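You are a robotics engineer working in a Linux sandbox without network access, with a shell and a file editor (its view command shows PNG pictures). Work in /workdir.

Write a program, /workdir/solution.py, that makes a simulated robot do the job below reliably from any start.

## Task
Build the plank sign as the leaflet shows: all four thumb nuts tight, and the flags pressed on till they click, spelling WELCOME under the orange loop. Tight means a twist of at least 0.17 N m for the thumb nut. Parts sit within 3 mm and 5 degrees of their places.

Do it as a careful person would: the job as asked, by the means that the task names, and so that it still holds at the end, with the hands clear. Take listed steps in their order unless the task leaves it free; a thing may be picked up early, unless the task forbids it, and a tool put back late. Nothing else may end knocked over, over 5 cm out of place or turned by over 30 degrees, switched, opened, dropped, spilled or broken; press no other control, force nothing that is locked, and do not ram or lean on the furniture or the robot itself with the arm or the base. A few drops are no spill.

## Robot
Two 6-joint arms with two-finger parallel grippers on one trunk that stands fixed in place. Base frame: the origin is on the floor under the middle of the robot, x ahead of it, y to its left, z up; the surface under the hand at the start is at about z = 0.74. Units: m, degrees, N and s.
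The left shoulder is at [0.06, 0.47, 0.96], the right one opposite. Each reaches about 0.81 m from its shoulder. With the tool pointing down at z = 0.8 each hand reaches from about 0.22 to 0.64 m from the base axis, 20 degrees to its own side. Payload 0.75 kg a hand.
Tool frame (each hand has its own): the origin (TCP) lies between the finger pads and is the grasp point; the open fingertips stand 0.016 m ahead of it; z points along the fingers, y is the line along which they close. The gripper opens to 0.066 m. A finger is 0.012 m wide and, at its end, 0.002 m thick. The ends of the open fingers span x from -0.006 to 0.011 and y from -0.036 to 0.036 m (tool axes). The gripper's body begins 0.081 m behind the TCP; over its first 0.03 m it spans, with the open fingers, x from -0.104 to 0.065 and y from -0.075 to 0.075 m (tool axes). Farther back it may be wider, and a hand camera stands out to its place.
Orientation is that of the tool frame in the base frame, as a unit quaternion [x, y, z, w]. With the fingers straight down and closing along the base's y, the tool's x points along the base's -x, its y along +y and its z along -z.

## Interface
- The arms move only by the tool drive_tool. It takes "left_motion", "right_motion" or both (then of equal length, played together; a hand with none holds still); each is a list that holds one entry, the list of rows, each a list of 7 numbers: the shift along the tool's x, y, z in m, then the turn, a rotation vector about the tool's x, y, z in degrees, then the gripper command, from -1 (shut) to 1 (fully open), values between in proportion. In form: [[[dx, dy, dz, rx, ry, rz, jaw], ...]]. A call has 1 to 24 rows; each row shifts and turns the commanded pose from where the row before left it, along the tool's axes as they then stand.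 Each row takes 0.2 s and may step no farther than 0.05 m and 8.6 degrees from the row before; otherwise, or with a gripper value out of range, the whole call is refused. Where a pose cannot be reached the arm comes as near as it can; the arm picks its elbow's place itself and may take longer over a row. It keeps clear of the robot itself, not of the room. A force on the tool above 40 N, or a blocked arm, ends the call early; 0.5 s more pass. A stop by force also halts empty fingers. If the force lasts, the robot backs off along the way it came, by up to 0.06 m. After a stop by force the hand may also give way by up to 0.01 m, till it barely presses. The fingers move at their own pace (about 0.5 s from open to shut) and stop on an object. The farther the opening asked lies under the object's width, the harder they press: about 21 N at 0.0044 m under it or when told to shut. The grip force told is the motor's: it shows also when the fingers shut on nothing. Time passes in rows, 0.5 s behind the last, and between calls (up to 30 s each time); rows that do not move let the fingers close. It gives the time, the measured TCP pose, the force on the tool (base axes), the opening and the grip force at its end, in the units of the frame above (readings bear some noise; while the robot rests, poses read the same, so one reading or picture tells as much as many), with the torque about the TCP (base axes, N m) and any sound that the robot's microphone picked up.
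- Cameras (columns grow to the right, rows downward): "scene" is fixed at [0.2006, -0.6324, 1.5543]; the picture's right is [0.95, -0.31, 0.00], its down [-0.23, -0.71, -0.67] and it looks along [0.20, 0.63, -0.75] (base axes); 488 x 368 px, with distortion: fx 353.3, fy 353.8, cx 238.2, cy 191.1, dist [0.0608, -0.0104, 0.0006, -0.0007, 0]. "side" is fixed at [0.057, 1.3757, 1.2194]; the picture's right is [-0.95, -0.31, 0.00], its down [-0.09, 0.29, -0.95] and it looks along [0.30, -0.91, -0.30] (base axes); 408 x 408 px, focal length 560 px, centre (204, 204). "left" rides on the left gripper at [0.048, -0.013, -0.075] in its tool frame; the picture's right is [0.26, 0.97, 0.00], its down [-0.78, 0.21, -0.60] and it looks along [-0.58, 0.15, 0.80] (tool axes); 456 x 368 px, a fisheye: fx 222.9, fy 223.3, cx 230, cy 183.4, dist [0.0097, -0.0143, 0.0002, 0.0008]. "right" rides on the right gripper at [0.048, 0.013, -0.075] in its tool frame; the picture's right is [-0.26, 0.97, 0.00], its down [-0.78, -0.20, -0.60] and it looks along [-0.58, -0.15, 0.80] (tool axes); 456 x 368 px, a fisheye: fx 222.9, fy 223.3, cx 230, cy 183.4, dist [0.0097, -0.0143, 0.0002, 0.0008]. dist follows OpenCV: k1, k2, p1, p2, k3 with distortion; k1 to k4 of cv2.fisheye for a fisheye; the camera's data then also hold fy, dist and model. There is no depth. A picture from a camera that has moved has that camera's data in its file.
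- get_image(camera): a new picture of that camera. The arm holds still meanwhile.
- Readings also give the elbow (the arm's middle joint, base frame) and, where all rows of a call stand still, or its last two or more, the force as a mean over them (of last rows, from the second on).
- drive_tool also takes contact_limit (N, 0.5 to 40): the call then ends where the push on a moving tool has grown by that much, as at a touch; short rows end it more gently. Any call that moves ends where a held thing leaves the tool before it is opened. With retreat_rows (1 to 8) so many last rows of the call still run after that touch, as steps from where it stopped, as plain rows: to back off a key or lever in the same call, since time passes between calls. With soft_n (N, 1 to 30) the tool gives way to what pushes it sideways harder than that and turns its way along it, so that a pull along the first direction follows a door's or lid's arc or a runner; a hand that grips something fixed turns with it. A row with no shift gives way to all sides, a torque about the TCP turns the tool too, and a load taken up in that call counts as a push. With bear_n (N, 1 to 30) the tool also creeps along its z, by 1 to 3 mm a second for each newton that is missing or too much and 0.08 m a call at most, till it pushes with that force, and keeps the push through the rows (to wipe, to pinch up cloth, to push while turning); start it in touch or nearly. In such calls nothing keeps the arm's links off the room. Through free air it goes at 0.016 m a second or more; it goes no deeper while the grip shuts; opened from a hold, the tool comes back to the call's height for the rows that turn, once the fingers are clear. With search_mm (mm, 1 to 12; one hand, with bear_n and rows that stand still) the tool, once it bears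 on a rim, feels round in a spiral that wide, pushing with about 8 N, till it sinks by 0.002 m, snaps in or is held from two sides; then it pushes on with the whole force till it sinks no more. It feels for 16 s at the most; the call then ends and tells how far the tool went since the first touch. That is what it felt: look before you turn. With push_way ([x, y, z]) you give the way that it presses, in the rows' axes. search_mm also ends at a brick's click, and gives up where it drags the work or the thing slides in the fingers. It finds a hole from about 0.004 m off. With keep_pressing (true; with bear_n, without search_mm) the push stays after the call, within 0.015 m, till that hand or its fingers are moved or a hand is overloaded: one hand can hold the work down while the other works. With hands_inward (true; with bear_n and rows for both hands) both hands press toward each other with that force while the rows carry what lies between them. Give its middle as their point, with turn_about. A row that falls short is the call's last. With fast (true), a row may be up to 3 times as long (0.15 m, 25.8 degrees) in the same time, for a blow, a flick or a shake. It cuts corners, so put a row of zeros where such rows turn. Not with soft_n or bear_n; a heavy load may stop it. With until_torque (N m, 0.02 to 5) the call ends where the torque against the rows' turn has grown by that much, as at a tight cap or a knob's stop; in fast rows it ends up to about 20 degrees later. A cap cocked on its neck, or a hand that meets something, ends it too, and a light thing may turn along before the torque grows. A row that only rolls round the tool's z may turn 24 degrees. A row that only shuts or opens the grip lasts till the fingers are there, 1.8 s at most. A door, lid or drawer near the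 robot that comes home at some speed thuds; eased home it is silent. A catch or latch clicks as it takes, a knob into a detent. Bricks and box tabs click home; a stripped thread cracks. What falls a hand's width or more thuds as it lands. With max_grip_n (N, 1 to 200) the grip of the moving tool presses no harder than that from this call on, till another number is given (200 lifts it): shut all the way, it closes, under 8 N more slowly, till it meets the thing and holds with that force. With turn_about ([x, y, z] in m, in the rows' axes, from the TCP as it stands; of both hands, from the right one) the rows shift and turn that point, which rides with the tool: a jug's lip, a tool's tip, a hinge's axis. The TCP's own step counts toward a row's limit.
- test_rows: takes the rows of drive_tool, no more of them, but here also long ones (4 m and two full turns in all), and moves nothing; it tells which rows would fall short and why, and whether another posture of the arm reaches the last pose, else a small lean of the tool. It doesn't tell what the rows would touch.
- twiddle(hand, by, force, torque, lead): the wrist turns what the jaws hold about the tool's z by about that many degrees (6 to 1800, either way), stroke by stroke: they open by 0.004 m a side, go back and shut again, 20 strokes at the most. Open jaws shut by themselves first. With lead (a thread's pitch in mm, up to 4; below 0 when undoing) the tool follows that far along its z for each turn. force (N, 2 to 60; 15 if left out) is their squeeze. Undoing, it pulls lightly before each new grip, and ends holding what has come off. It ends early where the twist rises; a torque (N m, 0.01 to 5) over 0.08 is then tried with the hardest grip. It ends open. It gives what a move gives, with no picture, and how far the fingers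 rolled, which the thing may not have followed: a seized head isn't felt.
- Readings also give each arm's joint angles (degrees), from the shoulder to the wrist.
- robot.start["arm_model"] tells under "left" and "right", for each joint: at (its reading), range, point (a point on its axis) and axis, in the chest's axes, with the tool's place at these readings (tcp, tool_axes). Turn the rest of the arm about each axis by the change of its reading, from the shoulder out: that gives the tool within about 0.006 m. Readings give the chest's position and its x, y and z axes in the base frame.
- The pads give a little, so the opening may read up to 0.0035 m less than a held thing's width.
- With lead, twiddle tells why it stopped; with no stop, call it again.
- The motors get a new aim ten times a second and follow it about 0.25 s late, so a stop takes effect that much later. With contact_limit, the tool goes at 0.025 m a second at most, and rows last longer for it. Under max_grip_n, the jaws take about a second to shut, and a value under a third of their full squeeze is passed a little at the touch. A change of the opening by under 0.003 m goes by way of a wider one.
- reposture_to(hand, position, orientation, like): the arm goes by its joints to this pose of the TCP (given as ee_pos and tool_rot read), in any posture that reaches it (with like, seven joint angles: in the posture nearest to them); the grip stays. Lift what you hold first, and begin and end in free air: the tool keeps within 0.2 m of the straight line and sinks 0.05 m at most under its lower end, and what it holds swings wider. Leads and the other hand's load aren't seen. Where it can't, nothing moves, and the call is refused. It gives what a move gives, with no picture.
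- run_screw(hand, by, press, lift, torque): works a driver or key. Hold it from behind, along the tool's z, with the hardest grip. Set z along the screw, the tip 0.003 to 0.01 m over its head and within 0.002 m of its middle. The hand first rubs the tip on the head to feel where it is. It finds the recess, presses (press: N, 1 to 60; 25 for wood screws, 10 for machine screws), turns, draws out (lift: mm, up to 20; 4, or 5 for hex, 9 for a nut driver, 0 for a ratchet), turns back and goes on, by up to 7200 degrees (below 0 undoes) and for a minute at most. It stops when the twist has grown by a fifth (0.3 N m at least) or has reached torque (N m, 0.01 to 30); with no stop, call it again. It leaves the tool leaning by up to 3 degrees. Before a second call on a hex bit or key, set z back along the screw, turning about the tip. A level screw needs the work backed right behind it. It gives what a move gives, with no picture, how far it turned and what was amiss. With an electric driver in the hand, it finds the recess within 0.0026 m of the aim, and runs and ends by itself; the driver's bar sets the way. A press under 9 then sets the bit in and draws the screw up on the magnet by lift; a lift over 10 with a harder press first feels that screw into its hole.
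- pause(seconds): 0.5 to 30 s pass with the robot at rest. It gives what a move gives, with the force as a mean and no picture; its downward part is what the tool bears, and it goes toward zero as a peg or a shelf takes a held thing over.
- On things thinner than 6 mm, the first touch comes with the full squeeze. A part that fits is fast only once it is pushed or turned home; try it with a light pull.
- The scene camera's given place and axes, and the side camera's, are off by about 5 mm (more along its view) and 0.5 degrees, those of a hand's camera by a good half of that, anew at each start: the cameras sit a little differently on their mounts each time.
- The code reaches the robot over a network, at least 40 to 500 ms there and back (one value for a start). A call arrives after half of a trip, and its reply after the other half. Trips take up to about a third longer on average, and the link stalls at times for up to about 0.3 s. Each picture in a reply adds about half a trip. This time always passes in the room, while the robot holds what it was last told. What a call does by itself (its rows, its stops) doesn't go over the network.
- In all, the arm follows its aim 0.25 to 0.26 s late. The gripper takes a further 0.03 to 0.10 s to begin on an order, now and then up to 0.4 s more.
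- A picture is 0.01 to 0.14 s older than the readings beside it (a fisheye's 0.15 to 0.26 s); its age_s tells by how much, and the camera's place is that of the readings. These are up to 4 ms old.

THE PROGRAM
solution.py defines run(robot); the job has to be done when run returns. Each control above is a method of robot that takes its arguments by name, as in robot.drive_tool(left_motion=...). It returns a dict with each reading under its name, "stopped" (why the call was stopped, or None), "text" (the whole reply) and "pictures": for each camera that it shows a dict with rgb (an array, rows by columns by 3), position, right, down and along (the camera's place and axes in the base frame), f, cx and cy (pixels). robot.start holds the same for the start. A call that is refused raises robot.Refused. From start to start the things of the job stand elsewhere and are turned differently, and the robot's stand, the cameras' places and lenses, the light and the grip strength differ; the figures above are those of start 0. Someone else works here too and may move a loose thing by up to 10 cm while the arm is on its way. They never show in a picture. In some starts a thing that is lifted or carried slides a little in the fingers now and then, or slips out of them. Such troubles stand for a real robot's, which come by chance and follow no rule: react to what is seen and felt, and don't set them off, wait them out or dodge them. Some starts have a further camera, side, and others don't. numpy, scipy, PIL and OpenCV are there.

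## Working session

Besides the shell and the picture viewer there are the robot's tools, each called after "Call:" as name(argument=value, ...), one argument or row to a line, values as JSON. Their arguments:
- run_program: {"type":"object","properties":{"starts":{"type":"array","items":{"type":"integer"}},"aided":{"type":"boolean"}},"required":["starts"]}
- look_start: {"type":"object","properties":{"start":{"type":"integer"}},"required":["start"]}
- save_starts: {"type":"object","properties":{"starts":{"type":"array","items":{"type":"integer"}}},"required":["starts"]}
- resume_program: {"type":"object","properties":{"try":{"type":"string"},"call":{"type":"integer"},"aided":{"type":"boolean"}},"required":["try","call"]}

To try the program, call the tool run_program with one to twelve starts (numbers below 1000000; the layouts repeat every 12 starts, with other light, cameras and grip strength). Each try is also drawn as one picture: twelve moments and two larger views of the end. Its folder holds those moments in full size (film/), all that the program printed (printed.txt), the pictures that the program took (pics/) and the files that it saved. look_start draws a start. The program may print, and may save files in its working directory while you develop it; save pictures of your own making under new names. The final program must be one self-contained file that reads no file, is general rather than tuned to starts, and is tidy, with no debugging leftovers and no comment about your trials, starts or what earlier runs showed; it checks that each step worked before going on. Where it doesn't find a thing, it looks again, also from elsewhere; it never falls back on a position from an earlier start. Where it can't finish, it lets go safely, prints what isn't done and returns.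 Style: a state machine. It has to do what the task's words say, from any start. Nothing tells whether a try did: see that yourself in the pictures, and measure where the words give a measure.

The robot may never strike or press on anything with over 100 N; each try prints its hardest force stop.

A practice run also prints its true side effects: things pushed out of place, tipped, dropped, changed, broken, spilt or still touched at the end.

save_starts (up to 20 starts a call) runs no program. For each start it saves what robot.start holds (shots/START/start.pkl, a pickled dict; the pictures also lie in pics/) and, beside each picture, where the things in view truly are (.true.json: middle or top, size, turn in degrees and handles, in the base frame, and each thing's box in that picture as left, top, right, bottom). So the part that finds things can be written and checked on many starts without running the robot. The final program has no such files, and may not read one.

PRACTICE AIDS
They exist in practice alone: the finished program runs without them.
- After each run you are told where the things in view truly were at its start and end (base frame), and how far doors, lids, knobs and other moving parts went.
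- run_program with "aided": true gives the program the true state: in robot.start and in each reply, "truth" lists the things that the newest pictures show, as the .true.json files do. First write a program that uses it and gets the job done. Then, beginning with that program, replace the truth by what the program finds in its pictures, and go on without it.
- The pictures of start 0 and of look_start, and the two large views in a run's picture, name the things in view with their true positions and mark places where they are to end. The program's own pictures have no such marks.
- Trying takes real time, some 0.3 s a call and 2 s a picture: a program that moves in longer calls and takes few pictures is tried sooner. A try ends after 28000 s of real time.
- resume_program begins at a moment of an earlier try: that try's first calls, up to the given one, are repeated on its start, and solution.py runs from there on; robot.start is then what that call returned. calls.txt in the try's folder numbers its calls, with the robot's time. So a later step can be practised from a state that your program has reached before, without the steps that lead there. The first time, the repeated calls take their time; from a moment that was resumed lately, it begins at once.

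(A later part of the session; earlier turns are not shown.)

```bash
cd /workdir; cat src/job.py
```

```text
SURVEY = {'left': [(0.33, 0.05, -20, -15), (0.42, 0.06, -30, 20), (0.46, 0.17, -30, -10), (0.40, 0.20, 70, -15),
                   (0.50, 0.36, 0, 10), (0.50, 0.60, 0, 10), (0.44, 0.60, 0, -15), (0.33, 0.60, 0, -15),
                   (0.44, 0.38, -90, -15), (0.33, 0.33, 0, -15)],
          'right': [(0.33, -0.05, 20, -15), (0.40, -0.04, 30, 20), (0.45, -0.15, 25, -10), (0.40, -0.20, -70, -15),
                    (0.50, -0.17, 10, 20), (0.50, -0.40, 0, 20), (0.46, -0.42, 0, -10), (0.33, -0.42, 0, -15),
                    (0.42, -0.30, 90, -15), (0.33, -0.24, 0, -15)]}
SURVEY_HEIGHT = TABLE + 0.18
SLACK, MOST_PULLS, MOST_SETBACKS = 16 * MM, 7, 20
STROKE, MOST_STROKES = 163 * DEG, 14
SNUG, FIRM, TIGHT = 0.13, 0.27, 0.34
HOLD_DOWN = 14

Fitting = namedtuple('Fitting', 'posts hover on bottom sweep yaw leeway in_hand on_seat')
PLANK_FITTING = Fitting(STUD_HEIGHT, (27 * MM, 35 * MM), 19 * MM, 12 * MM, 4 * MM, 1.2 * DEG, (0.45, 0.45, 1, 0.4, 0.4, 0.13),
                        (1.5, 0.5, 0.7, 1, 6, 1), (0.3, 0.3, 0.05, 0.2, 0.03, 0.08))
FITTINGS = {PLANK: PLANK_FITTING,
            ARROW: PLANK_FITTING._replace(posts=DOWEL_HEIGHT, hover=(18 * MM, 24 * MM), on=10.8 * MM, bottom=7.5 * MM),
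            STRAP: Fitting(14 * MM, (19 * MM, 19 * MM), 11.5 * MM, 7 * MM, 3 * MM, 1.5 * DEG, (0.45, 0.45, 1, 0.5, 0.5, 0.4),
                           (1.5, 0.5, 0.7, 1, 6, 1), (0.3, 0.3, 0.05, 0.2, 0.2, 0.3)),
            NUT: Fitting(9 * MM, (14 * MM, 14 * MM), 7.5 * MM, 2.5 * MM, 2.5 * MM, 0, (0.4, 0.4, 1, 0.4, 0.4, 4),
                         (1.5, 0.5, 0.7, 0.3, 0.3, 0.01), (0.3, 0.3, 0.05, 0.2, 0.2, 0.01)),
            FLAG: Fitting(PEG_HEIGHT, (12 * MM, 12 * MM), 6 * MM, 2 * MM, 2.5 * MM, 0, (0.45, 0.45, 1, 0.5, 0.5, 0.8),
                          (1.5, 0.5, 0.7, 1, 2, 1.5), (0.3, 0.3, 0.05, 0.2, 0.2, 2))}


class Builder:
    """The state machine. Each state is a method that does its step, checks it and returns the next state."""

    def __init__(self, robot):
        self.robot = robot
        self.arms = [Arm(robot, side) for side in ('left', 'right')]
        self.arms[0].partner, self.arms[1].partner = self.arms[::-1]
        self.scene = Scene()
        self.planner = Planner(self.scene, self.arms)
        self.todo = list(LEAFLET)
        self.calibrated = self.lacking = self.inspected = False
        self.setbacks = self.pulls = self.pushes = self.strokes = self.clicks = 0
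        self.pull = self.transfer = self.arm = self.part = self.seat = self.origin = self.watch = None

    def step(self, state):
        try:
            return state()
        except (Trouble, self.robot.Refused, np.linalg.LinAlgError) as trouble:
            print(f'{state.__name__}: {trouble}')
            self.setbacks += 1
            if state in (self.fetch, self.relay, self.present, self.thread):
                self.planner.failures.append((self.arm, self.arm.target))
            return self.recover if self.setbacks < MOST_SETBACKS + 2 else self.report

    # Seeing

    def look(self, arm, thing, watcher=None, extra=(), steady=False):
        """Takes a picture and fits a thing to it, together with what sits on it and what the hand holds.

        Steady, the hand has hardly moved since the last look, so that the thing's height and slant still hold.
        """
        views = [arm.picture()]
        if watcher:
            views.append(watcher.picture())
            views[1].spread = UNITS * ((2, 2, 1.5, 0.2, 0.2, 0.2) if self.watch else (4, 4, 3, 0.4, 0.4, 0.5))
            views[1].reckoned = self.watch.tool if self.watch else views[1].reckoned
            self.watch = views[1]
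        group = [thing] + (self.scene.mounted if thing is self.scene.board else []) + list(extra)
        fitted = group + [arm.held] * bool(arm.held)
        others = [each for each in self.scene.things if each not in fitted] + arm.bodies
        if steady:
            thing.expect(thing.local, (3, 3, 0.6, 0.15, 0.15, 1))
        else:
            thing.expect_resting((6, 6, 2, 0.35, 0.35, {BOARD: 1.5, NUT: 0.01, FLAG: 4}.get(thing.shape, 2)))
        if track(views, group, fitted, others) < (0.73 if thing.shape is BOARD else 0.68):
            raise Trouble(f'the {thing.name} is not where it was')
        return views[0]

    def gaps(self, steady=False):
        """How far the held part's two ends are from their places on the board."""
        part = self.part
        watcher = self.arm.partner if part.shape in (PLANK, ARROW) else None
        view = self.look(self.arm, self.scene.board, watcher, steady=steady)
        ends = lift((part.shape.holes or [(0, 0)])[0] * np.array([[1], [-1]]))
        return apply(inv(self.scene.board.T) @ part.seen_in(view), ends) - apply(self.seat, ends)

    # Moving

    def grasp(self, arm, thing, grasp):
        """Brings the fingers round a thing, looking on the way down, and shuts them; gives its pose in the hand."""
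        def above(height):
            return raised(level(thing.T), height) @ grasp.T

        arm.partner.park()
        arm.aim_jaws(OPENING)
        arm.travel(above(HOVER))
        self.look(arm, thing)
        arm.aim_jaws(grasp.opening)
        for _ in range(3):
            arm.settle(above(grasp.depth + 6 * MM))
            self.look(arm, thing)
            if np.linalg.norm((above(0) - arm.tool)[:2, 3]) < 2.5 * MM:
                break
        arm.settle(above(0), (1, 1, 1, 0.5, 0.5, 0.5), 4 * MM)
        in_hand = inv(arm.tool) @ thing.T
        self.shut(arm, thing, grasp.width)
        return in_hand

    @staticmethod
    def shut(arm, thing, width):
        arm.grip(0)
        if not width - 4.5 * MM < arm.width < width + 2 * MM:
            raise Trouble(f'the fingers missed the {thing.name}')

    def hover(self, *heights):
        """The tool's pose that holds the part over its seat with its two ends at these heights."""
        holes = self.part.shape.holes
        slant = (heights[0] - heights[-1]) / (holes[-1][0] - holes[0][0]) if len(holes) > 1 else 0
        over = self.scene.board.T @ raised(self.seat, np.mean(heights)) @ pose(rotation([0, slant, 0]))
        return over @ inv(self.part.local)

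    def centre(self, heights):
        """Brings the held part's holes over their posts. A strap hides the studs, so it is aimed from beside them."""
        arm, leeway = self.arm, FITTINGS[self.part.shape].leeway
        beside = -22 * MM * np.sign(self.seat[0, 3]) * (self.part.shape is STRAP)
        arm.move(pose(None, beside * self.scene.board.T[:3, 0]) @ self.hover(*heights + 3 * MM), 4 * MM)
        self.gaps()
        if beside:
            return arm.settle(self.hover(*heights), leeway, 6 * MM)
        for _ in range(4):
            arm.creep(self.hover(*heights), leeway)
            gaps = self.gaps(True)
            if np.linalg.norm(gaps[:, :2], axis=1).max() < 1.2 * MM and np.abs(gaps[:, 2] - heights).max() < 2.5 * MM:
                break

    def hold_down(self):
        """The other hand presses on its end of the sign, so that the board does not turn with the nut."""
        holder, board = self.arm.partner, self.scene.board

        def tips(height):
            spots = apply(board.T, [(x, y, PLANK.height + height) for x in (-0.1, 0.1) for y in (-ROW, ROW)])
            spot = spots[np.linalg.norm(spots - holder.shoulder, axis=1).argmin()]
            return down(spot, 0, 0, -12 * holder.outward) @ pose(None, (-PAD, 0, -TIP))

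        holder.aim_jaws(2 * MM)
        holder.travel(tips(HOVER))
        self.look(holder, board)
        holder.settle(tips(4 * MM), (2, 2, 2, 1, 1, 2))
        if not holder.bear_down(HOLD_DOWN, 0.024):
            raise Trouble('the hand that holds the board down finds no rest')

    def lay_down(self, place):
        arm, part = self.arm, self.part
        arm.travel(raised(place, 8 * MM) @ inv(part.local))
        arm.settle(raised(place, 0.5 * MM) @ inv(part.local), step=3 * MM)
        self.let_go()
        part.lay(place)

    def let_go(self):
        """Opens the fingers; the part is then a loose one where the hand had it."""
        arm, part = self.arm, self.part
        if arm.held:
            part.local, part.parent, arm.held = part.T, None, None
        arm.grip(min(self.transfer.grasp.opening, arm.width + 13 * MM))

    def expect_on_seat(self, height, doubt):
        self.part.parent = self.scene.board
        self.part.expect(raised(self.seat, height), (1.5, 1.5, doubt, 0.5, 0.3, 10 * FITTINGS[self.part.shape].on_seat[5]))

    def regrip(self):
        """Opens round the nut, sets the hand on the stud's axis, turns it back and shuts it again.

        Gives the twist that the wrist shows while it turns nothing.
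        """
        arm, nut, board = self.arm, self.part, self.scene.board

        def on_axis(depth):
            tips = (board.T @ raised(self.seat, 0.7 * height - depth))[:3, 3]
            return fingertips_at(tips, heading(arm.tool) / DEG, 0, 1.5 * MM)

        arm.resume(True)
        arm.grip(0.037)
        self.expect_on_seat(np.clip(nut.local[2, 3] - self.seat[2, 3], 0, 6 * MM), 2)
        self.look(arm, board, extra=[nut])
        if nut.match < 0.5 or np.linalg.norm((nut.local - self.seat)[:2, 3]) > 3.5 * MM:
            raise Trouble('the nut is not on its stud')
        height = np.clip(nut.local[2, 3] - self.seat[2, 3] - 1 * MM, 0, 5 * MM)
        arm.creep(on_axis(7 * MM), (2, 2, 2.5, 1, 1, 5))
        arm.roll_to(-STROKE)
        idle = arm.wound_up
        arm.creep(on_axis(8.2 * MM), (0.9, 0.9, 1.3, 0.7, 0.7, 5))
        self.shut(arm, nut, 2 * NUT.radius)
        return idle

    def holds_well(self, least_match=0.6):
        wide = self.arm.width > self.transfer.grasp.width - 4.5 * MM
        return wide and self.part.support > 5 and self.part.match > least_match

    # States

    def survey(self):
        """Takes pictures of the whole table, each time from slightly other places, and finds what is still needed."""
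        views, names = [], [name for name, _ in self.todo]
        x_shift, y_shift = ring(0.02, 5)[self.setbacks % 5] * (self.setbacks > 0)
        for arm in self.arms:
            arm.partner.park()
            arm.aim_jaws(OPENING)
            if arm.adrift:
                arm.anchor()
            for x, y, yaw, pitch in SURVEY[arm.side]:
                T = down((x + x_shift, y + y_shift, SURVEY_HEIGHT), yaw, pitch)
                if arm.posture(T) is not None:
                    arm.move(T, 0.045)
                    views.append(arm.picture())
                    views[-1].spread = WANDER
        if not self.calibrated:
            for arm in self.arms:
                arm.mount = pose(None, mount_shift([view for view in views if view.arm is arm])) @ arm.nominal_mount
            align_pictures(self.arms, views)
        for arm in self.arms:
            arm.wood = table_tint([view for view in views if view.arm is arm])
        self.scene.find(views, names)
        for reaches in ((16, 10, 6), (6, 4, 3)):
            unknown = {} if self.calibrated else dict.fromkeys(self.arms, CALIBRATION)
            for arm, errors in adjust(views, self.scene.things + [self.scene.tray], reaches, shared=unknown).items():
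                arm.errors = arm.errors + errors
            for view in views:
                view.reckon()
        self.scene.sift(names)
        self.calibrated, self.pull = True, None
        self.lacking = len(self.scene.loose) < len(names) and not self.lacking
        if self.lacking:
            raise Trouble('not all parts are to be seen')
        return self.choose

    def choose(self):
        """Picks what to do next for the first step of the leaflet that is not done."""
        if not self.todo:
            return self.report if self.inspected else self.inspect
        scene, (name, seat) = self.scene, self.todo[0]
        parts = [part for part in scene.loose if part.name == name]
        if not parts:
            raise Trouble(f'the {name} is not to be seen')
        astray = Bench(scene, self.arms).astray if self.pulls < MOST_PULLS else 0
        if astray > SLACK * (3 if scene.mounted else 1):
            return self.make_way
        target = Thing(name, SHAPES[name], scene.board.T @ seat)
        for part in parts:
            if scene.is_threaded(part, seat, FITTINGS[part.shape].posts):
                self.begin(self.planner.on_seat(part, seat))
                return self.return_to_nut if part.shape is NUT else self.verify
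        for part in scene.loose:
            if part not in parts and target.distance(part.corners).min() < 0:
                return self.begin(self.planner.aside(part, shunned=[scene.board]))
        transfer = self.planner.to_seat(parts, seat)
        return self.make_way if not transfer and astray > 5 * MM else self.begin(transfer)

    def begin(self, transfer):
        if not transfer or not np.isfinite(transfer.cost):
            raise Trouble(f'no hand has a way to go on with the {self.todo[0][0]}')
        self.transfer, self.arm, self.part = transfer, transfer.arm, transfer.part
        self.seat = inv(self.scene.board.T) @ transfer.place
        self.origin, self.watch, self.pushes, self.strokes, self.clicks = self.part.T, None, 0, 0, self.arm.clicks
        return self.fetch

    def make_way(self):
        """Plans the board's way to where the hands reach it, and takes a part out of that way if one lies in it."""
        bench = Bench(self.scene, self.arms)
        self.pull = self.pull or bench.plan()
        parts, met = bench.in_the_way(self.pull.swept)
        if not met.any():
            return self.drag
        swept = [Thing('board', BOARD, flat(x, y, TABLE, turn / DEG)) for x, y, turn in self.pull.swept]
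        for part in (part for part, near in zip(parts, met) if near):
            transfer = self.planner.aside(part, shunned=swept)
            if transfer:
                return self.begin(transfer)
        return self.drag

    def drag(self):
        """Draws the board along by one of its studs."""
        (arm, stud, grasp, path, _), board = self.pull, self.scene.board
        self.pull, self.pulls = None, self.pulls + 1
        self.grasp(arm, board, grasp)
        height, joints = board.T[2, 3], [arm.goal]
        path = trail(np.r_[board.T[:2, 3], heading(board.T)][None], stud, turned_by(path[-1], stud))[1:, 0]
        for x, y, turn in path:
            joints += arm.line(flat(x, y, height, turn / DEG) @ grasp.T, 5 * MM, joints[-1])
        arm.follow(joints[1:])
        board.local = arm.tool @ inv(grasp.T)
        arm.ease()
        arm.grip(grasp.opening)
        arm.follow(arm.way_up(CLEAR + 0.04))
        self.look(arm, board)
        return self.choose

    def fetch(self):
        """Takes up a part."""
        arm, part, grasp = self.arm, self.part, self.transfer.grasp
        in_hand = self.grasp(arm, part, grasp)
        self.origin = part.T
        offset = difference(in_hand, inv(grasp.T)) * [1, 0, 1, 0, part.shape is not NUT, 0]
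        part.parent, arm.held = arm, part
        part.expect(shifted(inv(grasp.T), offset), FITTINGS[part.shape].in_hand)
        return self.present if self.transfer.mounts else self.relay

    def relay(self):
        """Lays the part down on a free spot, to be taken anew."""
        self.lay_down(self.transfer.place)
        return self.choose

    def present(self):
        """Carries the part over its seat; the other hand's camera comes to watch a plank's far end."""
        arm, part = self.arm, self.part
        arm.travel(self.hover(CLEAR + 0.004 - (self.scene.board.T @ self.seat)[2, 3] + part.shape.height))
        if part.shape in (PLANK, ARROW):
            watcher, to_camera = arm.partner, unit(arm.tool[:3, 0] * [1, 1, 0])
            spot = part.T[:3, 3] + 0.245 * to_camera + [0.015, 0, 0]
            watcher.aim_jaws(3 * MM)
            watcher.travel(down(lift(spot[:2], TABLE + 0.11)))
        if part.shape is NUT:
            self.hold_down()
        part.expect(part.local, np.array(FITTINGS[part.shape].in_hand) * [2, 1, 2, 1, 1, 1])
        self.gaps()
        if not self.holds_well(0.25 if part.shape is NUT else 0.6):
            raise Trouble(f'the {part.name} does not sit in the hand as it should')
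        return self.thread

    def thread(self):
        """Works the part's holes onto their posts."""
        arm, part, fitting = self.arm, self.part, FITTINGS[self.part.shape]
        on = np.zeros(2, bool)
        for _ in range(7):
            part.expect(part.local, fitting.in_hand)
            if on.any() and part.shape in (PLANK, ARROW):
                self.centre(np.where(on, fitting.bottom, fitting.posts + 4 * MM))
            else:
                self.centre(np.array(fitting.hover[::-1 if part.local[0, 0] > 0 else 1]))
            if not self.holds_well(0.5):
                break
            arm.wiggle(self.hover(fitting.bottom), fitting.posts - fitting.bottom, fitting.sweep, fitting.yaw,
                       1.7 * MM if part.shape in LONG else 0.8 * MM)
            part.expect(part.local, np.array(fitting.in_hand) * [1, 1, 2, 1, 1, 1])
            gaps = self.gaps(True)
            if not self.holds_well():
                break
            on = (gaps[:, 2] < fitting.on) & (np.linalg.norm(gaps[:, :2], axis=1) < (4 * MM if part.shape in LONG else 2.2 * MM))
            if on.all():
                return {NUT: self.start_nut, FLAG: self.press}.get(part.shape, self.release)
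        arm.ease()
        arm.move(self.hover(fitting.posts + 0.012), 3 * MM)
        raise Trouble(f'the {part.name} does not go on')

    def release(self):
        """Lets a plank or a strap slide home on its posts."""
        self.let_go()
        return self.verify

    def press(self):
        """Presses the held flag onto its peg."""
        if self.arm.clicks == self.clicks:
            self.arm.bear_down(20, 0.02)
        self.arm.ease()
        self.let_go()
        return self.verify

    def push(self):
        """Presses a part that stands proud of its seat home with the shut fingertips."""
        arm, part = self.arm, self.part
        self.pushes += 1
        if self.pushes > 3:
            raise Trouble(f'the {part.name} does not go home')
        top = level(part.T) @ flat(0, 12 * MM * (part.shape is ARROW), 0)
        tips = top @ pose(self.transfer.grasp.T[:3, :3]) @ pose(None, (-PAD, 0, -TIP))
        arm.grip(0)
        arm.settle(raised(tips, 4 * MM), (0.7, 0.7, 1, 1, 1, 2))
        arm.bear_down(20 + 4 * self.pushes if part.shape is FLAG else 12, 0.03)
        arm.ease()
        return self.verify

    def start_nut(self):
        """Takes the nut anew, now that it sits on the stud."""
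        self.expect_on_seat((inv(self.scene.board.T) @ self.part.T - self.seat)[2, 3], 2)
        self.arm.held = None
        self.regrip()
        return self.run_down

    def return_to_nut(self):
        """Takes hold of a nut that sits on its stud."""
        self.part.lay(flat(*self.part.T[:3, 3], heading(self.transfer.place) / DEG))
        self.grasp(self.arm, self.part, self.transfer.grasp)
        self.hold_down()
        return self.start_nut

    def run_down(self):
        """Turns the nut stroke by stroke till it meets the strap."""
        while self.strokes < MOST_STROKES:
            self.strokes += 1
            if not self.arm.roll_to(STROKE, 16 * DEG, until_torque=SNUG):
                return self.tighten
            self.regrip()
        raise Trouble('the nut does not take the thread')

    def tighten(self):
        """Takes a new grip and turns the nut on in small steps till the twist is reached or the fingers slip."""
        arm, twists = self.arm, []
        arm.partner.bear_down(HOLD_DOWN, 0.02)
        idle = self.regrip()
        while len(twists) < 10 and arm.width > 20 * MM:
            arm.roll_to(arm.rolled + 4 * DEG)
            twists.append(0.7 * (arm.wound_up - idle) + 0.3 * arm.twist)
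            if twists[-1] > TIGHT or sum(twist > FIRM for twist in twists) > 3:
                arm.ease()
                self.let_go()
                return self.verify
            if len(twists) > 2 and max(twists) < SNUG:
                return self.run_down
        self.strokes += 2
        if self.strokes > MOST_STROKES + 4:
            raise Trouble('the nut does not get tight')
        return self.tighten

    def verify(self):
        """Looks whether the part that was let go sits in its place."""
        arm, part, board = self.arm, self.part, self.scene.board
        if self.watch is None:
            arm.partner.park()
        above = raised(board.T @ self.seat, HOVER) @ self.transfer.grasp.T
        arm.follow(arm.way_up(above[2, 3] - 0.015))
        arm.aim_jaws(OPENING)
        arm.travel(above)
        part.parent = board
        part.expect(self.seat, FITTINGS[part.shape].on_seat)
        self.look(arm, board, self.watch and self.watch.arm, [part])
        if part.match < 0.8:
            self.expect_on_seat(1 * MM, 3)
            self.look(arm, board, self.watch and self.watch.arm, [part])
        off = difference(part.local, self.seat)
        if part.match < 0.4 or np.linalg.norm(off[:2]) > 3 * MM or abs(off[5]) > 5 * DEG:
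            raise Trouble(f'the {part.name} is not in its place')
        if part.shape is NUT and off[2] > 3 * MM:
            raise Trouble('the nut is not down on the strap')
        silent = part.shape is FLAG and arm.clicks == self.clicks and self.pushes < 2
        if silent or off[2] > 3 * MM:
            return self.push
        self.scene.mount(part, self.seat, FITTINGS[part.shape].on_seat)
        print('done:', self.todo.pop(0)[0])
        self.pulls = 0
        return self.choose

    def recover(self):
        """Puts back what the hand carries, or lets go of what rests on something, and takes the hands away."""
        for arm in self.arms:
            arm.resume()
            part = arm.held
            if part:
                height = (inv(self.scene.board.T) @ part.T - self.seat)[2, 3]
                carried = height > FITTINGS[part.shape].posts + 3 * MM and arm.width > self.transfer.grasp.width - 5 * MM
                try:
                    self.lay_down(self.origin) if carried else self.let_go()
                finally:
                    arm.held = None
            arm.grip(min(arm.width + 13 * MM, OPENING))
            arm.park()
        return self.survey if self.todo and self.setbacks < MOST_SETBACKS else self.report

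    def inspect(self):
        """A last look along the flags; one that has come off is put on again."""
        self.inspected, scene = True, self.scene
        flags = [part for part in scene.mounted if part.shape is FLAG]
        flags.sort(key=lambda flag: flag.local[0, 3])
        for group in (flags[:4], flags[4:]):
            transfer = self.planner.on_seat(group[1], group[1].expected)
            arm = transfer.arm
            arm.partner.park()
            arm.aim_jaws(OPENING)
            arm.travel(raised(transfer.place, HOVER) @ transfer.grasp.T)
            self.look(arm, scene.board)
            for flag in group:
                if flag.support > 15 and flag.match < 0.4:
                    scene.mounted.remove(flag)
                    self.todo.append((flag.name, flag.expected))
        return self.survey if self.todo else self.report

    def report(self):
        for arm in self.arms:
            try:
                arm.park()
            except (Trouble, self.robot.Refused) as trouble:
                print(f'the {arm.side} hand is not clear: {trouble}')
        print('not done: ' + ', '.join(name for name, _ in self.todo) if self.todo else 'the sign is built')


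def run(robot):
    builder = Builder(robot)
    state = builder.survey
    while state:
        state = builder.step(state)
```

```bash
cd /workdir; cat src/head.txt src/shapes.py src/arm.py
```

```text
"""Builds the plank sign: three planks, two straps, four thumb nuts and the flags that spell WELCOME.

The hands' cameras survey the table, which also calibrates the arms. The board is drawn to where both hands reach it.
Each part is then taken up, handed on by way of a free spot if need be, and worked onto its posts under the camera.
Lengths are in metres and angles in radians, but spreads and leeways are written in millimetres and degrees.
"""
TABLE = 0.740
END, ROW, PEG_PITCH = 144 * MM, 42 * MM, 36.5 * MM
HOLE, POST = 3.5 * MM, 3.0 * MM
STUD_HEIGHT, DOWEL_HEIGHT, PEG_HEIGHT = 22 * MM, 13 * MM, 8 * MM


def box(length, width):
    return np.array([[-1, -1], [1, -1], [1, 1], [-1, 1]]) * [length / 2, width / 2] * MM


def ring(radius, count):
    turn = np.arange(count) * 2 * np.pi / count
    return radius * np.c_[np.cos(turn), np.sin(turn)]


class Shape:
    """A convex prism whose top face is z = 0, with holes in it and posts (x, y, height, tip radius) on it."""

    def __init__(self, outline, height, holes=(), posts=(), hole_radius=HOLE):
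        self.outline, self.height = np.array(outline, float), height
        self.holes, self.posts, self.hole_radius = holes, posts, hole_radius
        self.sides = np.roll(self.outline, -1, 0) - self.outline
        self.lengths = np.linalg.norm(self.sides, axis=1)
        self.normals = np.c_[self.sides[:, 1], -self.sides[:, 0]] / self.lengths[:, None]
        self.offsets = (self.normals * self.outline).sum(1)
        self.radius = np.linalg.norm(self.outline, axis=1).max()

    def distance(self, points):
        return (np.asarray(points)[..., :2] @ self.normals.T - self.offsets).max(-1)

    def hides(self, eye, points, margin):
        normals = np.vstack([np.c_[self.normals, np.zeros(len(self.normals))], UP, -UP])
        room = np.r_[self.offsets + margin, -0.7 * MM, self.height] - normals @ eye
        rate = (points - eye) @ normals.T
        t = room / np.where(np.abs(rate) < 1e-12, 1e-12, rate)
        return np.where(rate < 0, t, 0).max(1) < np.where(rate >= 0, t, 1).min(1).clip(max=1)


STUDS = [(x, y) for x in (-END, END) for y in (-ROW, ROW)]
PLANK_HOLES = [(-END, 0), (END, 0)]
BOARD = Shape(box(310, 120), 14 * MM, posts=[(x, y, STUD_HEIGHT, 2.5 * MM) for x, y in STUDS]
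              + [(x, 0, DOWEL_HEIGHT, 2 * MM) for x in (-END, END)])
PLANK = Shape(box(314, 41), 8 * MM, PLANK_HOLES)
ARROW = Shape(np.array([[-157, -20.5], [157, -20.5], [174, 0], [157, 20.5], [-157, 20.5]]) * MM, 8 * MM, PLANK_HOLES,
              [(k * PEG_PITCH, 0, PEG_HEIGHT, 1.5 * MM) for k in range(-3, 4)])
STRAP = Shape(box(120, 20), 5 * MM, [(-ROW, 0), (0, 0), (ROW, 0)])
NUT = Shape(ring(12.75 * MM, 16), 13 * MM, [(0, 0)], hole_radius=3.1 * MM)
FLAG = Shape(np.array([[-16, 20], [-16, -14], [0, -26], [16, -14], [16, 20]]) * MM, 12 * MM)
TRAY = Shape(box(310, 228), 4 * MM)
LOOP = ring(1.0, 24)[:13] * [51 * MM, 39 * MM] + [0, 60 * MM]
HANGER = Shape(LOOP * 1.03, 9 * MM)

SHAPES = {'purple plank': PLANK, 'black plank': ARROW, 'green plank': PLANK, 'strap': STRAP, 'nut': NUT,
          **dict.fromkeys('WELCOM', FLAG)}
LEAFLET = ([(name, flat(0, y, 8 * MM)) for name, y in (('purple plank', ROW), ('black plank', 0), ('green plank', -ROW))]
           + [('strap', flat(x, 0, 13 * MM, 90)) for x in (-END, END)]
           + [('nut', flat(x, y, 26 * MM)) for x, y in STUDS]
           + [(letter, flat((k - 3) * PEG_PITCH, 0, 20 * MM)) for k, letter in enumerate('WELCOME')])
FRICTION = np.radians([0.07, 0.78, 0.4, 0.12, 0.15, 0.1])
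SAG = np.radians([0, -1.05, -0.47, 0, 0.1, 0])
TRIM = 0.5 * DEG
WRIST_STIFFNESS = 0.16 / DEG
SWEEP_ROWS = 22
LOOSE = (1.5, 1.5, 1.5, 0.5, 0.5, 0.5)
WRIST, OPENING, TIP = 0.2, 66 * MM, 16 * MM
NEAREST, REACH = 0.24, 0.575
CLEAR = TABLE + 0.058
FLIP = down((0, 0, 0))
HAND_BODIES = [(Shape(box(34, 76), 0.040), 0.004, -0.024), (Shape(box(56, 124), 0.056), 0.0, -0.080),
               (Shape(box(190, 150), 0.080), -0.03, -0.155)]


class Trouble(Exception):
    """A step did not go as it should."""


class Arm:
    """One arm. Poses are those that the tool truly has, as far as the calibration knows."""

    def __init__(self, robot, side):
        self.robot, self.side = robot, side
        self.outward = 1 if side == 'left' else -1
        self.chain = Chain(robot.start['arm_model'][side], np.array(robot.start['chest position']))
        self.shoulder = self.chain.point[1]
        self.clockwise = np.sign(self.chain.axis[5] @ self.chain.home[:3, 2])
        self.nominal_mount = inv(self.chain.home) @ View(robot.start['pictures'][side]).T
        self.mount = self.nominal_mount.copy()
        self.errors = np.zeros(12)
        self.jaw, self.held, self.wood, self.clicks, self.partner = 1.0, None, np.zeros(2), 0, None
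        self.bodies = [Thing('hand', shape, pose(FLIP[:3, :3], (x, 0, z)), self) for shape, x, z in HAND_BODIES]
        self.halted(robot.start)

    def read(self, reply):
        self.reply = reply
        self.reading = pose(Rot.from_quat(reply[self.side + '_tool_rot']).as_matrix(), reply[self.side + '_ee_pos'])
        rough = np.radians(np.array(reply[self.side + '_joint angles'])[self.chain.used])
        self.joints = self.exact_joints(self.reading, rough)
        self.width = reply[self.side + '_width']
        self.force = np.array(reply[self.side + '_contact_force'])
        self.twist = reply[self.side + '_wrist_torque'][2]

    def exact_joints(self, reading, rough):
        joints = self.chain.inverse(reading, rough)
        return rough if joints is None or np.abs(joints - rough).max() > 3 * DEG else joints

    def halted(self, reply):
        """After a stop the robot aims anew, about where the arm stands."""
        self.read(reply)
        self.lead, self.adrift = np.zeros(6), True
        self.command = self.joints + self.offset(self.joints, self.lead)
        self.aim = self.chain.forward(self.command)[0]
        self.resume()

    def anchor(self):
        """Rows count from the robot's own aim, which it does not tell; a move by the joints makes that aim known."""
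        self.command = self.joints + self.offset(self.joints, self.lead)
        self.aim = self.chain.forward(self.command)[0]
        self.read(self.robot.reposture_to(hand=self.side, position=self.aim[:3, 3].tolist(),
                                          orientation=Rot.from_matrix(self.aim[:3, :3]).as_quat().tolist(),
                                          like=list(self.reply[self.side + '_joint angles'])))
        self.adrift = False
        self.resume()

    def offset(self, joints, lead):
        """How far the aim has to lie from the joints; at the shoulder, sag and friction grow with the reach."""
        reach = np.linalg.norm((self.chain.forward(joints)[0][:3, 3] - self.shoulder)[:2])
        return (lead + SAG) * [1, reach / 0.45, 1, 1, 1, 1]

    def resume(self, trimmed=False):
        """Takes the present place as the beginning of the next move; trimmed, the aim keeps its offset from it."""
        self.goal = self.joints.copy()
        most = TRIM * trimmed * (3 if self.adrift else 1)
        self.trim = np.clip(self.command - self.joints - self.offset(self.joints, self.lead), -most, most)

    def forward(self, joints):
        """The true pose at these joint readings, and how it changes with the twelve calibration errors."""
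        T, J = self.chain.forward(joints + self.errors[:6])
        lever = np.c_[J, np.eye(6)[:, :3], np.r_[T[:3, :3], np.zeros((3, 3))]]
        T[:3, 3] += lever[:3, 6:] @ self.errors[6:]
        return T, lever

    def inverse(self, T, seed):
        flange = pose(T[:3, :3], T[:3, 3] - self.errors[6:9] - T[:3, :3] @ self.errors[9:])
        joints = self.chain.inverse(flange, seed + self.errors[:6])
        return None if joints is None else joints - self.errors[:6]

    @property
    def tool(self):
        return self.forward(self.joints)[0]

    @property
    def target(self):
        return self.forward(self.goal)[0]

    def seen_in(self, view):
        return view.tool if view is not None and view.arm is self else self.tool

    def stretch(self, T):
        return np.linalg.norm(T[..., :3, 3] - WRIST * T[..., :3, 2] - self.shoulder, axis=-1)

    def swing_and_roll(self, T):
        """About where the first and the last joint stand for poses with the hand about upright."""
        out, home = T[..., :3, 3] - WRIST * T[..., :3, 2] - self.shoulder, self.chain.home[:3, 3] - self.shoulder
        swing = np.arctan2(out[..., 1], out[..., 0]) - np.arctan2(home[1], home[0])
        roll = (heading(T) - heading(self.chain.home) - swing) * np.sign(self.chain.axis[5, 2])
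        return self.chain.at[0] + swing * self.chain.axis[0, 2], wrapped(self.chain.at[5] + roll)

    def posture(self, T):
        """Joint readings for a pose with the hand about upright, or None where the arm does not get there."""
        if not NEAREST < self.stretch(T) < REACH + 0.008:
            return None
        seed = self.chain.at.copy()
        seed[[0, 5]] = self.swing_and_roll(T)
        joints = self.inverse(T, seed)
        if joints is None:
            return None
        joints[5] = wrapped(joints[5])
        room = np.minimum(joints - self.chain.range[:, 0], self.chain.range[:, 1] - joints)
        return joints if room.min() > 4 * DEG and joints[4] > 12 * DEG else None

    def line(self, T, step=0.03, start=None):
        """Joint readings along the straight way to a pose."""
        start = self.goal if start is None else start
        end = self.posture(T)
        if end is None:
            raise Trouble(f'the {self.side} hand does not reach {T[:3, 3].round(3)}')
        begin = self.forward(start)[0]
        middle = self.forward((start + end) / 2)[0]
        turn = sum(np.linalg.norm(difference(middle, other)[3:]) for other in (begin, T))
        count = int(max(np.linalg.norm(T[:3, 3] - begin[:3, 3]) / step, turn / (6.5 * DEG))) + 1
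        path = []
        for share in np.arange(1, count + 1) / count:
            between = start + share * (end - start)
            wanted = pose(self.forward(between)[0][:3, :3], begin[:3, 3] + share * (T[:3, 3] - begin[:3, 3]))
            joints = self.inverse(wanted, between) if self.stretch(wanted) < REACH + 0.012 else None
            path.append(between if joints is None else joints)
        return path

    def row(self, shift, turn):
        """The robot takes a row to 0.1 mm and 0.01 degrees, and its aim is reckoned on in the same way."""
        shift, turn = np.round(shift, 4), np.round(turn / DEG, 2)
        self.aim = self.aim @ pose(rotation(turn * DEG), shift)
        return [*shift.tolist(), *turn.tolist(), self.jaw]

    def rows_to(self, joints, lead):
        self.goal, self.lead, self.command = joints, lead, joints + self.offset(joints, lead) + self.trim
        wanted, rows = self.chain.forward(self.command)[0], []
        way = difference(wanted, self.aim)
        for left in range(int(max(np.linalg.norm(way[:3]) / 0.049, np.linalg.norm(way[3:]) / (8.5 * DEG))) + 1, 0, -1):
            step = inv(self.aim) @ wanted
            rows.append(self.row(step[:3, 3] / left, rotvec(step[:3, :3]) / left))
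        return rows

    def still(self, count):
        return [[0.0] * 6 + [self.jaw]] * count

    def follow(self, path):
        """Drives through joint readings; each joint's aim leads it by what its friction holds back."""
        rows = []
        for joints in path:
            self.trim = self.trim * np.exp(-np.abs(joints - self.goal) / (5 * DEG))
            rows += self.rows_to(joints, np.clip(self.lead + 8 * (joints - self.goal), -FRICTION, FRICTION))
        rows += self.still(2)
        for first in range(0, len(rows), 24):
            self.drive(rows[first:first + 24])

    def drive(self, rows, **stop):
        """Sends rows and tells whether they all ran; a stop that was not asked for is trouble."""
        reply = self.robot.drive_tool(**{self.side + '_motion': [rows]}, **stop)
        self.read(reply)
        self.clicks += 'click' in reply['text'] or 'snap' in reply['text']
        if not reply['stopped'] and 'out of reach' not in reply['text']:
            return True
        self.halted(reply)
        self.partner.halted(reply)
        if not stop:
            raise Trouble(reply['stopped'] or f'the {self.side} hand fell short')
        return False

    def move(self, T, step=0.03):
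        self.follow(self.line(T, step))

    def shift(self, by, step=0.03):
        self.move(pose(None, by) @ self.target, step)

    def way_up(self, height):
        """The way straight up to a height of the TCP; at the end of the reach it draws the hand in a little."""
        here = self.target
        if here[2, 3] > height - 2 * MM:
            return [self.goal]
        above = raised(here, height - here[2, 3])
        inward = lift(unit((self.shoulder - here[:3, 3])[:2]))
        return self.line(pose(None, inward * max(self.stretch(above) - REACH - 5 * MM, 0)) @ above, 0.015)

    def travel(self, T):
        """Goes up, across and down to a pose, so that the fingers and their load pass over all that lies about."""
        load = self.held.shape.height + 0.05 * self.held.shape.radius if self.held else 0
        height = max(CLEAR + TIP + load, T[2, 3])
        if self.adrift:
            self.follow(self.way_up(height + 0.02))
            self.anchor()
        path = self.way_up(height)
        path += path[-1:] + self.line(raised(T, height - T[2, 3]), 0.03 if self.held else 0.045, path[-1])
        self.follow(path + path[-1:] + self.line(T, 0.015, path[-1]))

    def park(self):
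        home = down((0.3, 0.45 * self.outward, 0.98))
        if np.linalg.norm(home[:3, 3] - self.target[:3, 3]) > 0.02:
            path = self.way_up(CLEAR + 0.05)
            self.follow(path + self.line(home, 0.045, path[-1]))
        if self.adrift:
            self.anchor()

    def nudge(self, twist, leeway):
        """A small correction from where the tool stands, by the joints that give it with the least turning."""
        self.resume(True)
        before, J = self.joints, self.forward(self.joints)[1][:, :6] / leeway[:, None]
        change = np.zeros(6)
        for _ in range(3):
            cost = np.where(change * self.lead < 0, 4.0, 1.0) / (0.6 * DEG) ** 2
            change = np.linalg.solve(J.T @ J + np.diag(cost), J.T @ (twist / leeway))
        moving = np.abs(change) > 0.025 * DEG
        limit = np.where(moving, np.sign(change) * FRICTION, self.lead)
        self.drive(self.rows_to(before + change, self.lead + 0.85 * (limit - self.lead)) + self.still(1))
        stuck = moving & ((self.joints - before) * np.sign(change) < 0.4 * np.abs(change))
        self.lead = np.where(stuck, 0.7 * limit, limit)

    def creep(self, T, leeway, tries=8):
        """Takes out what the arm's weight and friction leave of the way to a pose."""
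        leeway = np.array(leeway) * UNITS
        for n in range(tries):
            miss = difference(T, self.tool)
            if (np.abs(miss) < leeway * (1 + 0.15 * n)).all():
                break
            self.nudge(miss, leeway)
        self.resume(True)

    def settle(self, T, leeway=LOOSE, step=0.01):
        self.move(T, step)
        self.creep(T, leeway)

    def wiggle(self, end, tight, radius, yaw, pace):
        """Sinks to a pose while the tool sweeps to and fro. Over the last, tight stretch it may come to rest sooner."""
        middle = self.target
        depth, stalled, phase = (middle - end)[2, 3], 0.0, 0.0
        for _ in range(int(depth / pace) + 8):
            path, left = [self.goal], (self.tool - end)[2, 3]
            if left < 0.7 * MM or stalled > 3 * MM:
                break
            sink = min(left, pace if left < tight + 3 * MM else 2 * MM)
            way = difference(end, middle) * sink / left
            way[2] = -sink
            for _ in range(SWEEP_ROWS):
                phase, middle = phase + 30 * DEG, shifted(middle, way / SWEEP_ROWS)
                lean = radius / (WRIST + TIP) * np.sin(phase) * np.array([np.cos(0.22 * phase), np.sin(0.22 * phase), 0])
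                turn = rotation(lean + UP * yaw * np.clip(1 - left / depth, 0, 1) * np.sin(1.37 * phase))
                joints = self.inverse(middle @ pose(turn, (turn[:, 2] - UP) * WRIST), path[-1])
                path.append(path[-1] if joints is None else joints)
            self.follow(path[1:])
            above = (self.tool - end)[2, 3]
            stalled = max(stalled + sink - (left - above), 0) * (above < tight + 2 * MM)
        self.move(middle, 1 * MM)

    def bear_down(self, force, farthest):
        """Presses down step by step till something clicks or the force is reached; tells whether either came."""
        clicks = self.clicks
        for _ in range(int(farthest / (2 * MM))):
            self.shift(-2 * MM * UP, 1 * MM)
            if self.clicks > clicks or self.force[2] > force:
                return True
        return False

    def ease(self):
        self.resume()
        self.lead = np.zeros(6)
        self.follow([self.goal])

    @property
    def rolled(self):
        """The last joint's command, counted clockwise for a hand that points down."""
        return self.command[5] * self.clockwise

    @property
    def wound_up(self):
        """The twist with which the last joint pulls clockwise, from how far it lags behind its command."""
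        return (self.command - self.joints)[5] * self.clockwise * WRIST_STIFFNESS

    def roll_to(self, angle, step=23.5 * DEG, **stop):
        """Turns the last joint and tells whether it got there. That shakes the other joints loose, so they are eased."""
        turn = angle - self.rolled
        count = int(abs(turn) / step) + 1
        self.resume(self.adrift)
        self.trim[5] = 0
        rows = self.rows_to(np.r_[self.joints[:5], self.command[5]], np.zeros(6))
        self.goal[5] = self.command[5] = angle * self.clockwise
        rows += [self.row(np.zeros(3), UP * turn / count) for _ in range(count)]
        return self.drive((rows + self.still(2))[:24], **stop)

    def aim_jaws(self, width):
        self.jaw = float(np.clip(2 * width / OPENING - 1, -1, 1))

    def grip(self, width):
        self.aim_jaws(width)
        self.drive(self.still(1))

    def picture(self):
        view = View(self.robot.get_image(camera=self.side)['pictures'][self.side], self)
        self.joints = view.joints
        return view
```

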